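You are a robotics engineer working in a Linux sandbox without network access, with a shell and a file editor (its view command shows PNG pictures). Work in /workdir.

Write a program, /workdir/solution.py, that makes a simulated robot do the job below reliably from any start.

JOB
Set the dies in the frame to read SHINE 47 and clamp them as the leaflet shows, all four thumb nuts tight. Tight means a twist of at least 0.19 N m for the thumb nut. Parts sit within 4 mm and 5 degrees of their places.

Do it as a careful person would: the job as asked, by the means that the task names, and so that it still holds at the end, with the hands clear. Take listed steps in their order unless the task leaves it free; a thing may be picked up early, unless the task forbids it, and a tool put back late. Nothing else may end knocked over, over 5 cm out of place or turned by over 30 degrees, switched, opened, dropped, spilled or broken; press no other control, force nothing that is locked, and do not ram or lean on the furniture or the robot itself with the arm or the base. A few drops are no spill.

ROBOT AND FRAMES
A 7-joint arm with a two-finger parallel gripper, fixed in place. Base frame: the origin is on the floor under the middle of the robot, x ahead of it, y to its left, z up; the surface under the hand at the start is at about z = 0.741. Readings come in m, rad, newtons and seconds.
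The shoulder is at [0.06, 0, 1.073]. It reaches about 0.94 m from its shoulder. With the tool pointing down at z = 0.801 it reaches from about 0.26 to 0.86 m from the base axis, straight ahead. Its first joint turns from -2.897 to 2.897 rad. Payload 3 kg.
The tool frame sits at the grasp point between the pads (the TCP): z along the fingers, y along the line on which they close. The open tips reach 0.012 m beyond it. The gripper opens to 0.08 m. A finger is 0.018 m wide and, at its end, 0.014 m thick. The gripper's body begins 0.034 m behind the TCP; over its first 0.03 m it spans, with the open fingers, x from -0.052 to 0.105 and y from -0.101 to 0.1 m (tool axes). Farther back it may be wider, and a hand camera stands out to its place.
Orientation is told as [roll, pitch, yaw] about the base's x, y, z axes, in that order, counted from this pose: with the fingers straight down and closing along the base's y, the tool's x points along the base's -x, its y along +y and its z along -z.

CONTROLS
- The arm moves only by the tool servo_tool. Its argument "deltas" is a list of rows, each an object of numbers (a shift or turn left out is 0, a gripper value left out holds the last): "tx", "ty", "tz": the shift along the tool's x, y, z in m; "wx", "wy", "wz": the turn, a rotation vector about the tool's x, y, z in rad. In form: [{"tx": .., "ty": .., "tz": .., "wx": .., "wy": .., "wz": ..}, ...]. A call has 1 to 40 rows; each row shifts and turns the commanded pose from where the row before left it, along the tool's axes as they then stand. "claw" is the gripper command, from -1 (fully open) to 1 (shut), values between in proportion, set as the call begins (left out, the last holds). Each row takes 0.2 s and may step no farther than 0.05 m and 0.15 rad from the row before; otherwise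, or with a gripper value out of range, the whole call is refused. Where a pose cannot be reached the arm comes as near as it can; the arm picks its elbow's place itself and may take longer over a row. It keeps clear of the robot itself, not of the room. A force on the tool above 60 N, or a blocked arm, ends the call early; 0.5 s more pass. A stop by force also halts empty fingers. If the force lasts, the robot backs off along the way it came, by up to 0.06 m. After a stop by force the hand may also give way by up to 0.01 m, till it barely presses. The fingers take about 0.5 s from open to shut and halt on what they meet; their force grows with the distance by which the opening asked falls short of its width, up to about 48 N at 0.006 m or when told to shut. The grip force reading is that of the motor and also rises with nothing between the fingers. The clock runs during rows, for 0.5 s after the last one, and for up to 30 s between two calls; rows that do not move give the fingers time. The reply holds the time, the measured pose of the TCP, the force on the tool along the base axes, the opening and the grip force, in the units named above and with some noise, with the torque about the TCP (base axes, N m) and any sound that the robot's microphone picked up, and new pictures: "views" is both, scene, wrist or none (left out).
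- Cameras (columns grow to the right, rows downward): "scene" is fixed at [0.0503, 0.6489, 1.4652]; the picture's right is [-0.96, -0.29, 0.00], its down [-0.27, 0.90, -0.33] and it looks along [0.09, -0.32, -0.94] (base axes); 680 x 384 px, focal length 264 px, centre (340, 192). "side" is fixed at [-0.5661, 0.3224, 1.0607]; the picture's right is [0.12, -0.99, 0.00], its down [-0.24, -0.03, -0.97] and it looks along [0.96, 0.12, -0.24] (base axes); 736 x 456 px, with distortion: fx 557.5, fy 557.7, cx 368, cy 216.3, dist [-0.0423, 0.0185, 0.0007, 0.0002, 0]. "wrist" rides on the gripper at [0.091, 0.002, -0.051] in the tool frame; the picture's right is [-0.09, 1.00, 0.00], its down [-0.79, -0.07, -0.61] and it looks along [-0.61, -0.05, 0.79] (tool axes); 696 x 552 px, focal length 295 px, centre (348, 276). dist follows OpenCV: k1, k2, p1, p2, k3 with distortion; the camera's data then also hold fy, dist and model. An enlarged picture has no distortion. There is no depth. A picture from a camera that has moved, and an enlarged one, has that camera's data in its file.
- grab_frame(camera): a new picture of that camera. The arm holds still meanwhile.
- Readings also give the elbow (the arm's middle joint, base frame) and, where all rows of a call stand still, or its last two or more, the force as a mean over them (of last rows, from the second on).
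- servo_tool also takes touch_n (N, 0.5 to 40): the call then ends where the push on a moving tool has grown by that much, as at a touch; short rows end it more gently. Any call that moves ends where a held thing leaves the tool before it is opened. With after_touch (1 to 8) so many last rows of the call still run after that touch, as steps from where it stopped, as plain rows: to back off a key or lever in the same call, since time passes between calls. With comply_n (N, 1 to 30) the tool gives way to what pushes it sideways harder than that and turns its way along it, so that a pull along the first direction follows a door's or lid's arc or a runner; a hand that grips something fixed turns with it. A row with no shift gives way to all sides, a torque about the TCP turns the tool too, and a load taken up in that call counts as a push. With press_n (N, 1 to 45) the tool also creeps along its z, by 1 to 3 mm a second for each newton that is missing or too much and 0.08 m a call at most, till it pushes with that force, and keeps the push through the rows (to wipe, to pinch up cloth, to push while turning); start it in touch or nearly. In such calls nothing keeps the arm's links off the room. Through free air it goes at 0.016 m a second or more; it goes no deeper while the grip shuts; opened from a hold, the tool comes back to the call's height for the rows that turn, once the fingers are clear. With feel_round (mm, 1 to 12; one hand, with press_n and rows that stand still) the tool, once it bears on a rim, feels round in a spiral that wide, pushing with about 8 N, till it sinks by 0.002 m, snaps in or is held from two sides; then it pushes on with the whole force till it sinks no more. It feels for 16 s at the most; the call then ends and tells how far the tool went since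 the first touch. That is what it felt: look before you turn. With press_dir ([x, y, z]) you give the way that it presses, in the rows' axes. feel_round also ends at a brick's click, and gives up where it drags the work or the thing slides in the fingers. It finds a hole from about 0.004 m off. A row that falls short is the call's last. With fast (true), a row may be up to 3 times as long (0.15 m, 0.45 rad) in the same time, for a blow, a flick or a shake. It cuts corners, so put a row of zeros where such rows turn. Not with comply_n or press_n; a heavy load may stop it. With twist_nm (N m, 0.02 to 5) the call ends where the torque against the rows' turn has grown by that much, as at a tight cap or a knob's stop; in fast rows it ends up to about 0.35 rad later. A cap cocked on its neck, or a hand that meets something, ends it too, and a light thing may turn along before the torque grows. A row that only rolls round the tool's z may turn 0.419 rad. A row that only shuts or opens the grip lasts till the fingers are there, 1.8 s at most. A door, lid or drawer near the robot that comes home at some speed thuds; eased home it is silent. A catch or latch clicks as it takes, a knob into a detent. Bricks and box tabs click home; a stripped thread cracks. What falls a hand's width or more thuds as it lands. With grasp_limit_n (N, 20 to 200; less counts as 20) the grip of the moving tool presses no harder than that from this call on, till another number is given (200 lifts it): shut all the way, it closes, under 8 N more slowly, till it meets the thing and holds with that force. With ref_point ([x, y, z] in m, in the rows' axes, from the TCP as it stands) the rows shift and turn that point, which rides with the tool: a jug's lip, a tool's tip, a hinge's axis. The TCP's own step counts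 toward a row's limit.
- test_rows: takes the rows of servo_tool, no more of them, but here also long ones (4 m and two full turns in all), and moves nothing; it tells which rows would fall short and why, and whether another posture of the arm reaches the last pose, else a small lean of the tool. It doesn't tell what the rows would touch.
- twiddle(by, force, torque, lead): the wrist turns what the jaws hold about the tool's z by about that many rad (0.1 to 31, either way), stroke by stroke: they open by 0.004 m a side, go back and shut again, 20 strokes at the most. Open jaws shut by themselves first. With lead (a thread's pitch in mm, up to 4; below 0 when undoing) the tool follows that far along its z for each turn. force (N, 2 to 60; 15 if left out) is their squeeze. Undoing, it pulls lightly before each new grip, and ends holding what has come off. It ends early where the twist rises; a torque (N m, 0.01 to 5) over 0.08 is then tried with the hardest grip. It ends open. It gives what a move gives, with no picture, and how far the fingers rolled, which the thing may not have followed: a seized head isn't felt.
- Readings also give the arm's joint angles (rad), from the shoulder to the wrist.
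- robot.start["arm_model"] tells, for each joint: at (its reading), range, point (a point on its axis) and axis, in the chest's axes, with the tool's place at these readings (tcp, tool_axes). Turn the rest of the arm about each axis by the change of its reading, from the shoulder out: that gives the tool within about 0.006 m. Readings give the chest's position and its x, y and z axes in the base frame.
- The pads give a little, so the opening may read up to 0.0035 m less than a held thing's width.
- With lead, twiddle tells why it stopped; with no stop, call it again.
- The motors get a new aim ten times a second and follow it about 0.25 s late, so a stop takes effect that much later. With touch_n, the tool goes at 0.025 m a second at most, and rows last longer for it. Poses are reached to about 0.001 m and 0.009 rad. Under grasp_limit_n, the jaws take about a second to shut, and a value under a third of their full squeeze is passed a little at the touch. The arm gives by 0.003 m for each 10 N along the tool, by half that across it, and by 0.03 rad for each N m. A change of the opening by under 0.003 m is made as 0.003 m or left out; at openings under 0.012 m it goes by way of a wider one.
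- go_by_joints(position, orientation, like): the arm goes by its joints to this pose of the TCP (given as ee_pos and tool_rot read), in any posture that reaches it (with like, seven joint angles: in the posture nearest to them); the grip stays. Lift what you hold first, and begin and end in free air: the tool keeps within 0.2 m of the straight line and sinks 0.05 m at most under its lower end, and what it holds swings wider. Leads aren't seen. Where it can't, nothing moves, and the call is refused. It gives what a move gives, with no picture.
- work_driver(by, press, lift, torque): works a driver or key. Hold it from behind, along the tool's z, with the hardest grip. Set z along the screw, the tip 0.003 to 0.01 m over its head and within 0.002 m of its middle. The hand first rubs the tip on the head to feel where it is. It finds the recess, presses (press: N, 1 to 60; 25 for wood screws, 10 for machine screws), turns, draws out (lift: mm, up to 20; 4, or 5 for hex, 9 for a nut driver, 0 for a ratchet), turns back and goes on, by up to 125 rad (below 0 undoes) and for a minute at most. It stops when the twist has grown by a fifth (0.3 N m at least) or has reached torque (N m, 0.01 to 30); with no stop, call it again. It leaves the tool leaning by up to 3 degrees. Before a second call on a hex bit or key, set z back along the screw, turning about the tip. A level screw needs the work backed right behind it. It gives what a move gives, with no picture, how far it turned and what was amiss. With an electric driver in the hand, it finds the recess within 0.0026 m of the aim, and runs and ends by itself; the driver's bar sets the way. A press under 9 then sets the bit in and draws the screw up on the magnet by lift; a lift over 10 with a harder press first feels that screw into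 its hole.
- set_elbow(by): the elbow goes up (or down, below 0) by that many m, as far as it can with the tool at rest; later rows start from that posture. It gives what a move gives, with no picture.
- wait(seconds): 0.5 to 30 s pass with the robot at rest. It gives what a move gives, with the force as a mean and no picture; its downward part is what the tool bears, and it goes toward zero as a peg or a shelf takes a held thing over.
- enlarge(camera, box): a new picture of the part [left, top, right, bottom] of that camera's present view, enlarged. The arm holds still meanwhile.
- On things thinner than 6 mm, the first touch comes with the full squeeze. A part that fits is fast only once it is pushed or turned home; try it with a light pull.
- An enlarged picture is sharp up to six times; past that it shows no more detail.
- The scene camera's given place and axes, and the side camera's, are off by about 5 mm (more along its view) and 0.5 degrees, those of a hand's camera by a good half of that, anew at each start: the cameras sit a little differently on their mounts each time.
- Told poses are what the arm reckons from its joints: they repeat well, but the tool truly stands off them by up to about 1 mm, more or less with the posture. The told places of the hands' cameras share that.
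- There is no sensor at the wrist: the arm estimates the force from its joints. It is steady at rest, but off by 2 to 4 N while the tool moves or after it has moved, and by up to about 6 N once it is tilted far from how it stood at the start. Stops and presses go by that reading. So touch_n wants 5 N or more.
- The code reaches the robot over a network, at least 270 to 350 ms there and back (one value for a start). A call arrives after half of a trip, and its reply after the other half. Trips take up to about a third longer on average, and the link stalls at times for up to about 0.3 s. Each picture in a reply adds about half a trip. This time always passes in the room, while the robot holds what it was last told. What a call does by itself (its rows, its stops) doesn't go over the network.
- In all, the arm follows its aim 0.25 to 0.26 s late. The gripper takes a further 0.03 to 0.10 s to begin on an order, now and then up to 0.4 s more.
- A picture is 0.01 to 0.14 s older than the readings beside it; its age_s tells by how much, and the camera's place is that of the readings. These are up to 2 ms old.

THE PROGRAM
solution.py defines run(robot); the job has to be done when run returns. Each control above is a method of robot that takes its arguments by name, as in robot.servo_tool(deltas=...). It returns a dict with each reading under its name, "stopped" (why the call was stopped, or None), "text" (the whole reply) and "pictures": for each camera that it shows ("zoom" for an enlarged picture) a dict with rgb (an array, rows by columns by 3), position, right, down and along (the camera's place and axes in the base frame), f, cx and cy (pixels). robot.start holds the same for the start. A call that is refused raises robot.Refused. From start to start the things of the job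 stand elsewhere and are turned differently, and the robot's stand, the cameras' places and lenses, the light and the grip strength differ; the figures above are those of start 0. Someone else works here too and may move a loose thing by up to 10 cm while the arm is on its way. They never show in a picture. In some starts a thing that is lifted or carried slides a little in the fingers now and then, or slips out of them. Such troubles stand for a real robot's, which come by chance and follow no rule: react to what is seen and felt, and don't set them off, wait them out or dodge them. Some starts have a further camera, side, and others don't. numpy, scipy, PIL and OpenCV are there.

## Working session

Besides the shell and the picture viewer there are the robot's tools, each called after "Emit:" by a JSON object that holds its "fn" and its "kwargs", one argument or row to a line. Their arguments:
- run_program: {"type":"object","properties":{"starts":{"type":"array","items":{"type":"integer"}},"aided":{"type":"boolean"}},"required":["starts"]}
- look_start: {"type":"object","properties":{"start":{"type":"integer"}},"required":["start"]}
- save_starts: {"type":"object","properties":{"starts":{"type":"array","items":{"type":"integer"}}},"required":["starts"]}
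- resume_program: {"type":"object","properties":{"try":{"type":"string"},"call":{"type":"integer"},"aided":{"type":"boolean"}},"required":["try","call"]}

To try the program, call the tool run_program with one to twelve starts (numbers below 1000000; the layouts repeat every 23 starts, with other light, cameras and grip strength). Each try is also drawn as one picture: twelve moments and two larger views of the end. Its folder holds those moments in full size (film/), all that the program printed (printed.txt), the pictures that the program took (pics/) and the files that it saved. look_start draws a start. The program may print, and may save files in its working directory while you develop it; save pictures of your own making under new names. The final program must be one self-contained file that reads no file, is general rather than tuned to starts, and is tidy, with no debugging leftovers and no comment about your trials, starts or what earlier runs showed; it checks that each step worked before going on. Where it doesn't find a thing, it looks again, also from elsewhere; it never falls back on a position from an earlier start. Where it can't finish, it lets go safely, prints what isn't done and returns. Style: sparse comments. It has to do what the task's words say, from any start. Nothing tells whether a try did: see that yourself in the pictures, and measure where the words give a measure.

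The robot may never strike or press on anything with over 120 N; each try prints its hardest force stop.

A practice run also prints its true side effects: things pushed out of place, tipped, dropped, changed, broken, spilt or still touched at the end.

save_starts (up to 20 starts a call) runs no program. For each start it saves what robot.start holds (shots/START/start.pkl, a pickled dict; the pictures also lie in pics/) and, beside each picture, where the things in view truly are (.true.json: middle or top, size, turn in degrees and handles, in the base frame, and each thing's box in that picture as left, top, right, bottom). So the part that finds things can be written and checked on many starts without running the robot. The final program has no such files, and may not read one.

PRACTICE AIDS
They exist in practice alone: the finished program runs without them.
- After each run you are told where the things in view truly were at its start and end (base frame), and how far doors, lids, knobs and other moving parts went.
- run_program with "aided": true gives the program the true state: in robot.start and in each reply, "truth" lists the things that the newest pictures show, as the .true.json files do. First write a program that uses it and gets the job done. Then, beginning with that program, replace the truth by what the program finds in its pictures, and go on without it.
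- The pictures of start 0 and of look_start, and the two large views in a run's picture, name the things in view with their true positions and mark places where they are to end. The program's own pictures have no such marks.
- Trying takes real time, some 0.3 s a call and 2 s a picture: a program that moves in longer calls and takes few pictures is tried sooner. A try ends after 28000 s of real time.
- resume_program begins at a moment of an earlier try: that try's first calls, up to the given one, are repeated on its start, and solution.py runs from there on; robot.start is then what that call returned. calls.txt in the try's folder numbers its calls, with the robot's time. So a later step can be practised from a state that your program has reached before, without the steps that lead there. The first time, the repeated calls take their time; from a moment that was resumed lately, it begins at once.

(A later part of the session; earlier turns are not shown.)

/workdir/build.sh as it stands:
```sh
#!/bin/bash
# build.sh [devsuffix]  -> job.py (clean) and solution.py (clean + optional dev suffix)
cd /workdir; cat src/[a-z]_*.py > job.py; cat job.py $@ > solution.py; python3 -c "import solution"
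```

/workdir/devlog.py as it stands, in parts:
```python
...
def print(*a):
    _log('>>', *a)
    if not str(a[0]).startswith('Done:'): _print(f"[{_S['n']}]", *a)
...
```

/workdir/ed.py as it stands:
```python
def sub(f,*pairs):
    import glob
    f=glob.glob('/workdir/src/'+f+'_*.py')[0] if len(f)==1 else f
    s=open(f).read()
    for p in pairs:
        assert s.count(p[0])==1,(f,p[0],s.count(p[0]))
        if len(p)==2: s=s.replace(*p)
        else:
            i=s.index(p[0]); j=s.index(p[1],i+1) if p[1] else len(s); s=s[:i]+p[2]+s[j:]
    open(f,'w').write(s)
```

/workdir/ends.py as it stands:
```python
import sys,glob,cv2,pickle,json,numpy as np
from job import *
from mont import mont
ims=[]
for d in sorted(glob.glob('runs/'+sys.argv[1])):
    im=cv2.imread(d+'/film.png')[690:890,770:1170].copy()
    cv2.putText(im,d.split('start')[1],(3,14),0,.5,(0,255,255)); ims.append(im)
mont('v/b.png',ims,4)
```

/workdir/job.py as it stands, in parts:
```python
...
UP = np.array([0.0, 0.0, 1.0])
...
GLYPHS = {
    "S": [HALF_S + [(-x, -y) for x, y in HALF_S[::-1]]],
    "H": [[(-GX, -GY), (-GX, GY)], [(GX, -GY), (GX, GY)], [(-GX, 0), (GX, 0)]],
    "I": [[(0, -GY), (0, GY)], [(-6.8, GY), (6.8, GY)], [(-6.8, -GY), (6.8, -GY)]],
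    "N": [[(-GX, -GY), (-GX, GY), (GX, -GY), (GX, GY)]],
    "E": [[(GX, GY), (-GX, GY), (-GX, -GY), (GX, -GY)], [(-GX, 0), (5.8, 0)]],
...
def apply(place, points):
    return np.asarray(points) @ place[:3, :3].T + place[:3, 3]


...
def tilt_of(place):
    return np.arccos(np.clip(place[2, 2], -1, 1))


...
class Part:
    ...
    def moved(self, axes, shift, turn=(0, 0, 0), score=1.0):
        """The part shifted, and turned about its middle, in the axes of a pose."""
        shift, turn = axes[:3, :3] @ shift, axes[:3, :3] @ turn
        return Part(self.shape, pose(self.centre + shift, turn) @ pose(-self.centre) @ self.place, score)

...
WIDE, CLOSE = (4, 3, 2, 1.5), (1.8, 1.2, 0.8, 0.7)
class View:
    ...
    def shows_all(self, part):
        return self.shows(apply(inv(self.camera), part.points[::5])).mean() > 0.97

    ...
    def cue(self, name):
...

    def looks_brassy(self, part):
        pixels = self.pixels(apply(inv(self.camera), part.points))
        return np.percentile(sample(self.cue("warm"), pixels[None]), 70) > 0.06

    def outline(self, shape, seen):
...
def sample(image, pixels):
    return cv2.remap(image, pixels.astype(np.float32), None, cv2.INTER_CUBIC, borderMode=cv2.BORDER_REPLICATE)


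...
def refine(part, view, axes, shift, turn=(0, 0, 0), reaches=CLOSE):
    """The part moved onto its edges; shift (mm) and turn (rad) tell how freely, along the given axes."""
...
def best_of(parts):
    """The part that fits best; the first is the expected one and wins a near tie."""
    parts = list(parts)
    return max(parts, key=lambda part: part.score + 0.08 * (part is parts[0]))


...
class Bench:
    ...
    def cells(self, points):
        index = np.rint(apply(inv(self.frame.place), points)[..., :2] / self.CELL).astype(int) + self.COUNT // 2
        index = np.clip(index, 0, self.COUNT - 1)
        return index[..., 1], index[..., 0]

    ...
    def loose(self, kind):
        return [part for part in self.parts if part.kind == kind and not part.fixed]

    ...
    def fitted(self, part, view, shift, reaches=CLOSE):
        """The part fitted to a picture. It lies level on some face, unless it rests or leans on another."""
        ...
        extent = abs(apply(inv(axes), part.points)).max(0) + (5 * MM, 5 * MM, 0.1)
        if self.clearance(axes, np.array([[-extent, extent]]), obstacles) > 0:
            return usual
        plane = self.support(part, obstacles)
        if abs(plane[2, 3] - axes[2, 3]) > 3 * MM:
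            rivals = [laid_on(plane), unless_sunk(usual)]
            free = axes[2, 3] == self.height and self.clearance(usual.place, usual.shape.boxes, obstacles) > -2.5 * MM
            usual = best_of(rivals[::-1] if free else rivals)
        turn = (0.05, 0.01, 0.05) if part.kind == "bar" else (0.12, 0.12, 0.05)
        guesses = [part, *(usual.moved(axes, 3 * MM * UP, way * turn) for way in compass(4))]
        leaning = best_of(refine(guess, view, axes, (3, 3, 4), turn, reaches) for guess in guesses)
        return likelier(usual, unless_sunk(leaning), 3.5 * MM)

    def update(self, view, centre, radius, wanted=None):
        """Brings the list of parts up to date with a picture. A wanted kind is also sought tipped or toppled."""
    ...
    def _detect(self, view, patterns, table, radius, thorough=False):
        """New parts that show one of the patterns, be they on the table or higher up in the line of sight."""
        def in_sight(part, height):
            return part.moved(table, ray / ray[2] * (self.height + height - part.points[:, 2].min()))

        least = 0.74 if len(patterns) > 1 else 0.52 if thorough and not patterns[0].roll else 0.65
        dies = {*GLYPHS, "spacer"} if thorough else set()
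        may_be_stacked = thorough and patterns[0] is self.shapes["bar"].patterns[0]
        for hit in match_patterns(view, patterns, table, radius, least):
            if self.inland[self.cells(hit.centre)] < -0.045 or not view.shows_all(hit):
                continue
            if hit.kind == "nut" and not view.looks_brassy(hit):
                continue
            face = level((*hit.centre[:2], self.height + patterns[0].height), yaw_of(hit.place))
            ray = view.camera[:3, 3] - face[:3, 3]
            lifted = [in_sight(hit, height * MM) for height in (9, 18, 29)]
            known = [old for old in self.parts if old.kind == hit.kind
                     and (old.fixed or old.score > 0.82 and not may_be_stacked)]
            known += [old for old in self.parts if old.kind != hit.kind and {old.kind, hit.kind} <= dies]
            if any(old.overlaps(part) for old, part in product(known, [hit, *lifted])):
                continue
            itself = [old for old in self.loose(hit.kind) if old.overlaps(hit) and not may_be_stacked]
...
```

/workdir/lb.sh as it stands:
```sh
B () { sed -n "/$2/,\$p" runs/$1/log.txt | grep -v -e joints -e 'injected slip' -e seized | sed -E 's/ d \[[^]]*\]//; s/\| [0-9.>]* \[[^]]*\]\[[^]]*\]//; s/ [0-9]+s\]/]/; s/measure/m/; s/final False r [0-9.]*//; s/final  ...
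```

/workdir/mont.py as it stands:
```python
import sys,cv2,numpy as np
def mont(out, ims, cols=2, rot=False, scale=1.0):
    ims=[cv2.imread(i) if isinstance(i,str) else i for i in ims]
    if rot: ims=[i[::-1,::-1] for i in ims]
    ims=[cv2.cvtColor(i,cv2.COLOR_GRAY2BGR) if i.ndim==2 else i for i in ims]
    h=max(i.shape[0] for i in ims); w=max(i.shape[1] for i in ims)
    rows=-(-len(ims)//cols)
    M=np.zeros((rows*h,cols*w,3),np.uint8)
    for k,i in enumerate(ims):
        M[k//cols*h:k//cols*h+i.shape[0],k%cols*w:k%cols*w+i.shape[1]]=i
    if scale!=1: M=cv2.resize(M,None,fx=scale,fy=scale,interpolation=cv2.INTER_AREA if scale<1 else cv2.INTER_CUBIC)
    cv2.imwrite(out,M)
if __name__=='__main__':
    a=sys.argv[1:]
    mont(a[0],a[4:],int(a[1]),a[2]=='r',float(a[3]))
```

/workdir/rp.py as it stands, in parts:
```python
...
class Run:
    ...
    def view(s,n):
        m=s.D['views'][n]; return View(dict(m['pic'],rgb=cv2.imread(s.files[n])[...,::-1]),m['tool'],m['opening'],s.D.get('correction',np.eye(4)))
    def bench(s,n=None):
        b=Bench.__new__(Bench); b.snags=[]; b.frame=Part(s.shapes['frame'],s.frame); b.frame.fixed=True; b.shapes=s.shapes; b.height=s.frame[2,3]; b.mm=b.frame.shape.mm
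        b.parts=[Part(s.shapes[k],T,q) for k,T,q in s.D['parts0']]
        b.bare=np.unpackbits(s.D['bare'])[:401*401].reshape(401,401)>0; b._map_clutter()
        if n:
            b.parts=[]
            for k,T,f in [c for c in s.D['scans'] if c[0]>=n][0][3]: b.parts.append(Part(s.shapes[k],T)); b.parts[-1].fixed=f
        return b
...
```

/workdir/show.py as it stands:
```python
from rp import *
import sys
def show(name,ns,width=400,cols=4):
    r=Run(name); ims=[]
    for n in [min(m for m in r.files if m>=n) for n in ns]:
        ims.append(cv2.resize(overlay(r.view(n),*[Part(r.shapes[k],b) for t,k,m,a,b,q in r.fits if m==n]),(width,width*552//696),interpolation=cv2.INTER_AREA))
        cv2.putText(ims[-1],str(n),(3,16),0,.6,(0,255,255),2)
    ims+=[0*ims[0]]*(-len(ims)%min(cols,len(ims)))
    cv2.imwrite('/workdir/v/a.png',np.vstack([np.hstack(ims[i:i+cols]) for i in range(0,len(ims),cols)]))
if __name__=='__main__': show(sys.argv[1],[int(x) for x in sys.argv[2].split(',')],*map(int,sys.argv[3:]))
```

```bash
cd /workdir; . ./lb.sh; B 049_start118 '^.116 ' 75 105 | grep -v -e ease -e servo_tool | sed '/Done: setting E/q' | head -48; python3 show.py 049_start118 121,131,149,222 380 4; python3 ends.py '049*'; python3 -c "
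import cv2; a=cv2.imread('v/b.png'); cv2.imwrite('v/b.png',cv2.resize(a,None,fx=.8,fy=.8,interpolation=cv2.INTER_AREA))"
```

```text
[116] >> E: the E slipped out; trying again
[121] scan + E[137.4 3.5 32.7]t90q0.77 - E[128.3 -28.9 44.9]t0q1.00
[122] m E [137.4 3.4 33. ] yaw 138.3 tilt 90.0 q 0.38 
[122] m E [137.4 3.4 33. ] yaw 138.2 tilt 90.0 q 0.37 
[128] scan + E[ 50.2 -152.2 35.6]t166q0.71 - 
[130] scan + E[ 26.4 -147.1 40.5]t172q0.75 - E[ 50.2 -152.2 35.6]t166q0.71
[131] m E [ 25.5 -146.4 39.4] yaw 77.2 tilt 165.4 q 0.74 TAKEN
[131] m E [ 26. -144.4 30.3] yaw 78.8 tilt 179.8 q 0.59 
[131] grasp E cost 40.4 [ -0. -39.1 2.8] yaw 90.0 tilt 105.0
[133] m E [ 27.6 -142.9 31.4] yaw 78.9 tilt 171.5 q 0.73 TAKEN
[133] m E [ 24.4 -142.3 30.9] yaw 78.9 tilt 171.6 q 0.72 TAKEN
[135] >> E: the fingers met something on their way down; trying again
[138] scan + E[ 24.4 -144.5 30.2]t180q0.69 - E[ 27.6 -142.9 31.4]t171q0.73
[139] m E [ 25. -145.2 31.8] yaw 79.0 tilt 173.1 q 0.75 TAKEN
[139] m E [ 23.5 -145.7 39.4] yaw 77.2 tilt 165.4 q 0.73 TAKEN
[139] grasp E cost 48.3 [-0. 35.5 -3.9] yaw -90.0 tilt 120.0
[141] m E [ 23.8 -142. 28.2] yaw 78.9 tilt 180.0 q 0.82 
[144] >> E: the grip missed the E; trying again
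[148] scan + - E[ 23.8 -142. 28.2]t180q0.69
[150] scan + E[ 22.5 -129.1 27.6]t156q0.68 - 
[152] scan + - E[ 22.5 -129.1 27.6]t156q0.68
[156] scan + E[-180.8 -104.1 19.8]t66q0.69 - 
[158] scan + - E[-180.8 -104.1 19.8]t66q0.69
[160] scan + E[ 51.4 -151.9 34.8]t170q0.71 - 
[162] scan + - E[ 51.4 -151.9 34.8]t170q0.71
[178] scan + E[ 426.2 -245.1 20.4]t180q0.77 - 
[180] scan + - E[ 426.2 -245.1 20.4]t180q0.77
[196] >> E: the E is not to be found; trying again
[207] scan + E[ 426.2 -244.9 20.4]t180q0.77 - 
[209] scan + - E[ 426.2 -244.9 20.4]t180q0.77
[217] scan + E[ 51. -152.2 34.9]t169q0.71 - 
[219] scan + - E[ 51. -152.2 34.9]t169q0.71
[221] scan + E[145.2 -15.7 33. ]t90q0.75 - 
[223] scan + E[149.3 -18.1 33.6]t105q0.81 - E[145.2 -15.7 33. ]t90q0.75
[224] m E [150.1 -18.3 33.2] yaw 137.4 tilt 110.1 q 0.76 TAKEN
[224] m E [149.2 -19.6 37.4] yaw 137.5 tilt 111.0 q 0.62 TAKEN
[224] >> E: no way to grip or free the E; trying again
[228] m E [149.5 -18. 33.7] yaw 137.3 tilt 109.0 q 0.75 TAKEN
[228] m E [149.1 -18.7 36.1] yaw 137.4 tilt 109.6 q 0.66 TAKEN
[228] grasp E cost 28.0 [-12.2 0. 23.8] yaw -0.0 tilt 55.0
[230] m E [149.7 -18.9 37.3] yaw 137.6 tilt 111.6 q 0.80 TAKEN
[237] set down [230.6 -1.4 5.9] yaw -177.4 tilt 19.0
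[239] scan + E[232.7 -1.8 -0.2]t0q0.91 - E[230.6 -1.4 5.9]t19q1.00
[240] m E [232.5 -1.9 0.4] yaw -175.1 tilt 0.0 q 0.96
[240] grasp E cost 0.2 F [ 0. 0. 22.8] yaw -0.0 tilt 0.0
[242] m E [232.3 -2. 0.3] yaw -175.1 tilt 0.0 q 0.93
[247] hold E moved 0.4 
[253] m E [22.3 0.3 8.3] yaw -0.2 tilt 0.0 q 0.90 
```

View /workdir/v/a.png

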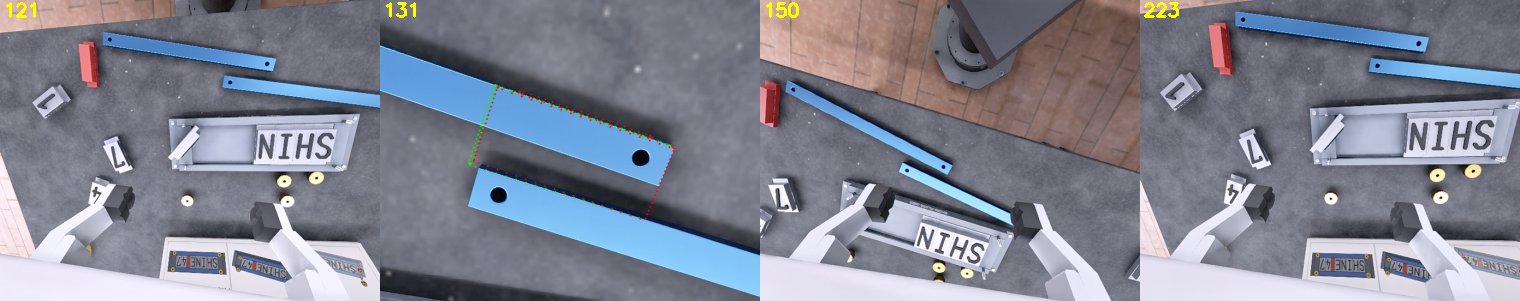

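View /workdir/v/b.png

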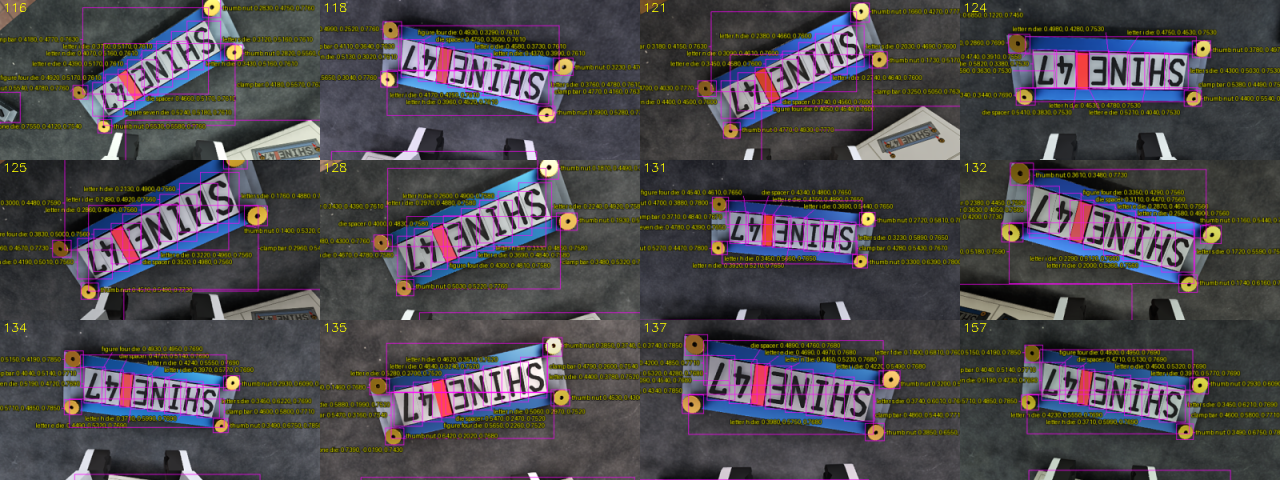

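```bash
cd /workdir && cat > e.py <<'EOF'
from ed import sub
sub('b', ("""    def looks_brassy(self, part):
        pixels = self.pixels(apply(inv(self.camera), part.points))
        return np.percentile(sample(self.cue("warm"), pixels[None]), 70) > 0.06
""", """    def colour_suits(self, part):
        \"\"\"A nut has to look brassy, and a die that hides its face grey.\"\"\"
        pixels = self.pixels(apply(inv(self.camera), part.points))[None]
        if part.kind == "nut":
            return np.percentile(sample(self.cue("warm"), pixels), 70) > 0.06
        tints = ("red", "blue", "yellow") if part.kind in GLYPHS and part.toppled else ()
        return all(np.percentile(sample(self.cue(tint), pixels), 70) < 0.1 for tint in tints)
"""))
sub('d', ("""            if self.inland[self.cells(hit.centre)] < -0.045 or not view.shows_all(hit):
                continue
            if hit.kind == "nut" and not view.looks_brassy(hit):
                continue
""", """            if self.inland[self.cells(hit.centre)] < -0.045 or not (view.shows_all(hit) and view.colour_suits(hit)):
                continue
"""),
("""else (0.12, 0.12, 0.05)
""", """else (0.12, 0.3 if part.toppled else 0.12, 0.05)
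"""))
EOF
python3 e.py; ./build.sh devlog.py; awk 'length>120{print FILENAME": "FNR}' job.py
cat > t28.py <<'EOF'
from rp import *
r=Run('049_start118')
for n in (121,128,130,150,156,178,221):
    b=r.bench(n); _,c,rad,ps=[s for s in r.D['scans'] if s[0]==n][0]; b.parts=[p for p in b.parts if p.kind!='E']
    b.update(r.view(n),c,rad,'E'); print(n,[((inv(r.frame)@p.place)[:3,3]*1e3,round(np.degrees(tilt_of(p.place))),round(float(p.score),2)) for p in b.loose('E')])
    if n==121:
        p=b.loose('E')[0]
        for re in (CLOSE,WIDE+CLOSE):
            s=b.fitted(p,r.view(122),(2,2,.3),re); print('  zoom',(inv(r.frame)@s.place)[:3,3]*1e3,round(np.degrees(tilt_of(s.place))),round(s.score,2))
worst=[]
for d in sorted(glob.glob('runs/04[589]_*')):
    r=Run(d[5:]); w=np.zeros(3)
    for n,c,rad,ps in r.D['scans'][6:14]:
        v=r.view(n); cues=[v.cue(t) for t in ('red','blue','yellow')]
        for k,T,f in ps:
            p=Part(r.shapes[k],T)
            if k in GLYPHS and not p.toppled and v.shows_all(p):
                px=v.pixels(apply(inv(v.camera),p.points))[None]; w=np.maximum(w,[np.percentile(sample(q,px),70) for q in cues])
    worst.append(w)
print(np.sort(np.array(worst),0)[-3:].T*100)
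EOF
timeout 550 python3 t28.py; python3 show.py 049_start118 178,180 400 2
```

```text
121 [(array([137.4,   3.5,  32.7]), 90, 0.77)]
  zoom [137.4   3.4  33. ] 90 0.38
  zoom [138.4   2.4  35.1] 93 0.5
128 []
130 []
150 []
156 [(array([-180.8, -104.1,   19.8]), 66, 0.69)]
178 []
221 [(array([145.2, -15.7,  33. ]), 90, 0.75)]
[[0. 0. 0.]
 [0. 0. 0.]
 [0. 0. 0.]]
```

View /workdir/v/a.png

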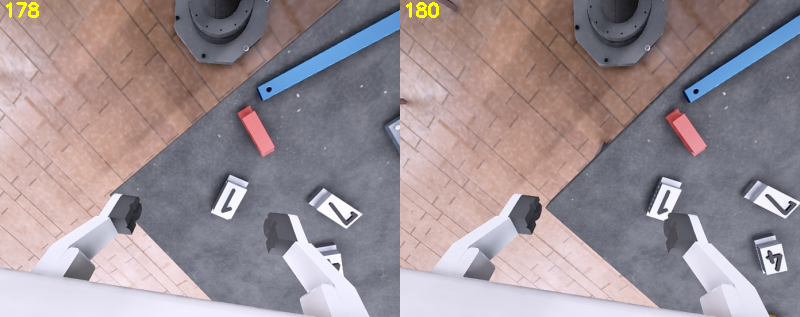

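```bash
cd /workdir && cat > e.py <<'EOF'
from ed import sub
sub('d', ("""        leaning = best_of(refine(""", """        if part.toppled and part.kind in GLYPHS:
            guesses += [guess.moved(axes, 0 * UP, np.pi * UP) for guess in guesses]
        leaning = best_of(refine("""))
EOF
python3 e.py; ./build.sh devlog.py; sed -i '/^worst=/,$d; s/for n in (121,128,130,150,156,178,221)/for n in (121,221,223)/' t28.py; timeout 550 python3 t28.py
```

```text
121 [(array([137.4,   3.5,  32.7]), 90, 0.77)]
  zoom [137.4   3.4  33. ] 90 0.38
  zoom [138.4   2.4  35.1] 93 0.5
221 [(array([144.8,   2.5,  18.8]), 97, 0.74)]
223 [(array([149.1, -18.6,  34.4]), 106, 0.81)]
```

```bash
cd /workdir && cat > e.py <<'EOF'
from ed import sub
sub('d', ("""        if part.toppled and part.kind in GLYPHS:
            guesses += [guess.moved(axes, 0 * UP, np.pi * UP) for guess in guesses]
""", ""))
EOF
python3 e.py; python3 - <<'EOF'
p='/workdir/src/g_job.py'; s=open(p).read().rstrip()+'\n'; open(p,'w').write(s)
EOF
./build.sh; cmp job.py solution.py && awk 'length>120{print FILENAME": "FNR}' solution.py; grep -n -i -e 'truth' -e 'open(' -e pickle -e 'debug' -e 'start [0-9]' -e 'TODO' solution.py; grep -c '' solution.py; grep -n 'print(' solution.py; cp solution.py final_050.py; cp -r src src_bak_050
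```

```text
1633
1475:                print(f"{name}: {trouble}; trying again")
1624:            print("Done:", name)
1627:        print(f"Stopped: {trouble}. Not done:", ", ".join(step[0] for step in steps))
1633:            print(f"Withdrawing: {trouble}")
```

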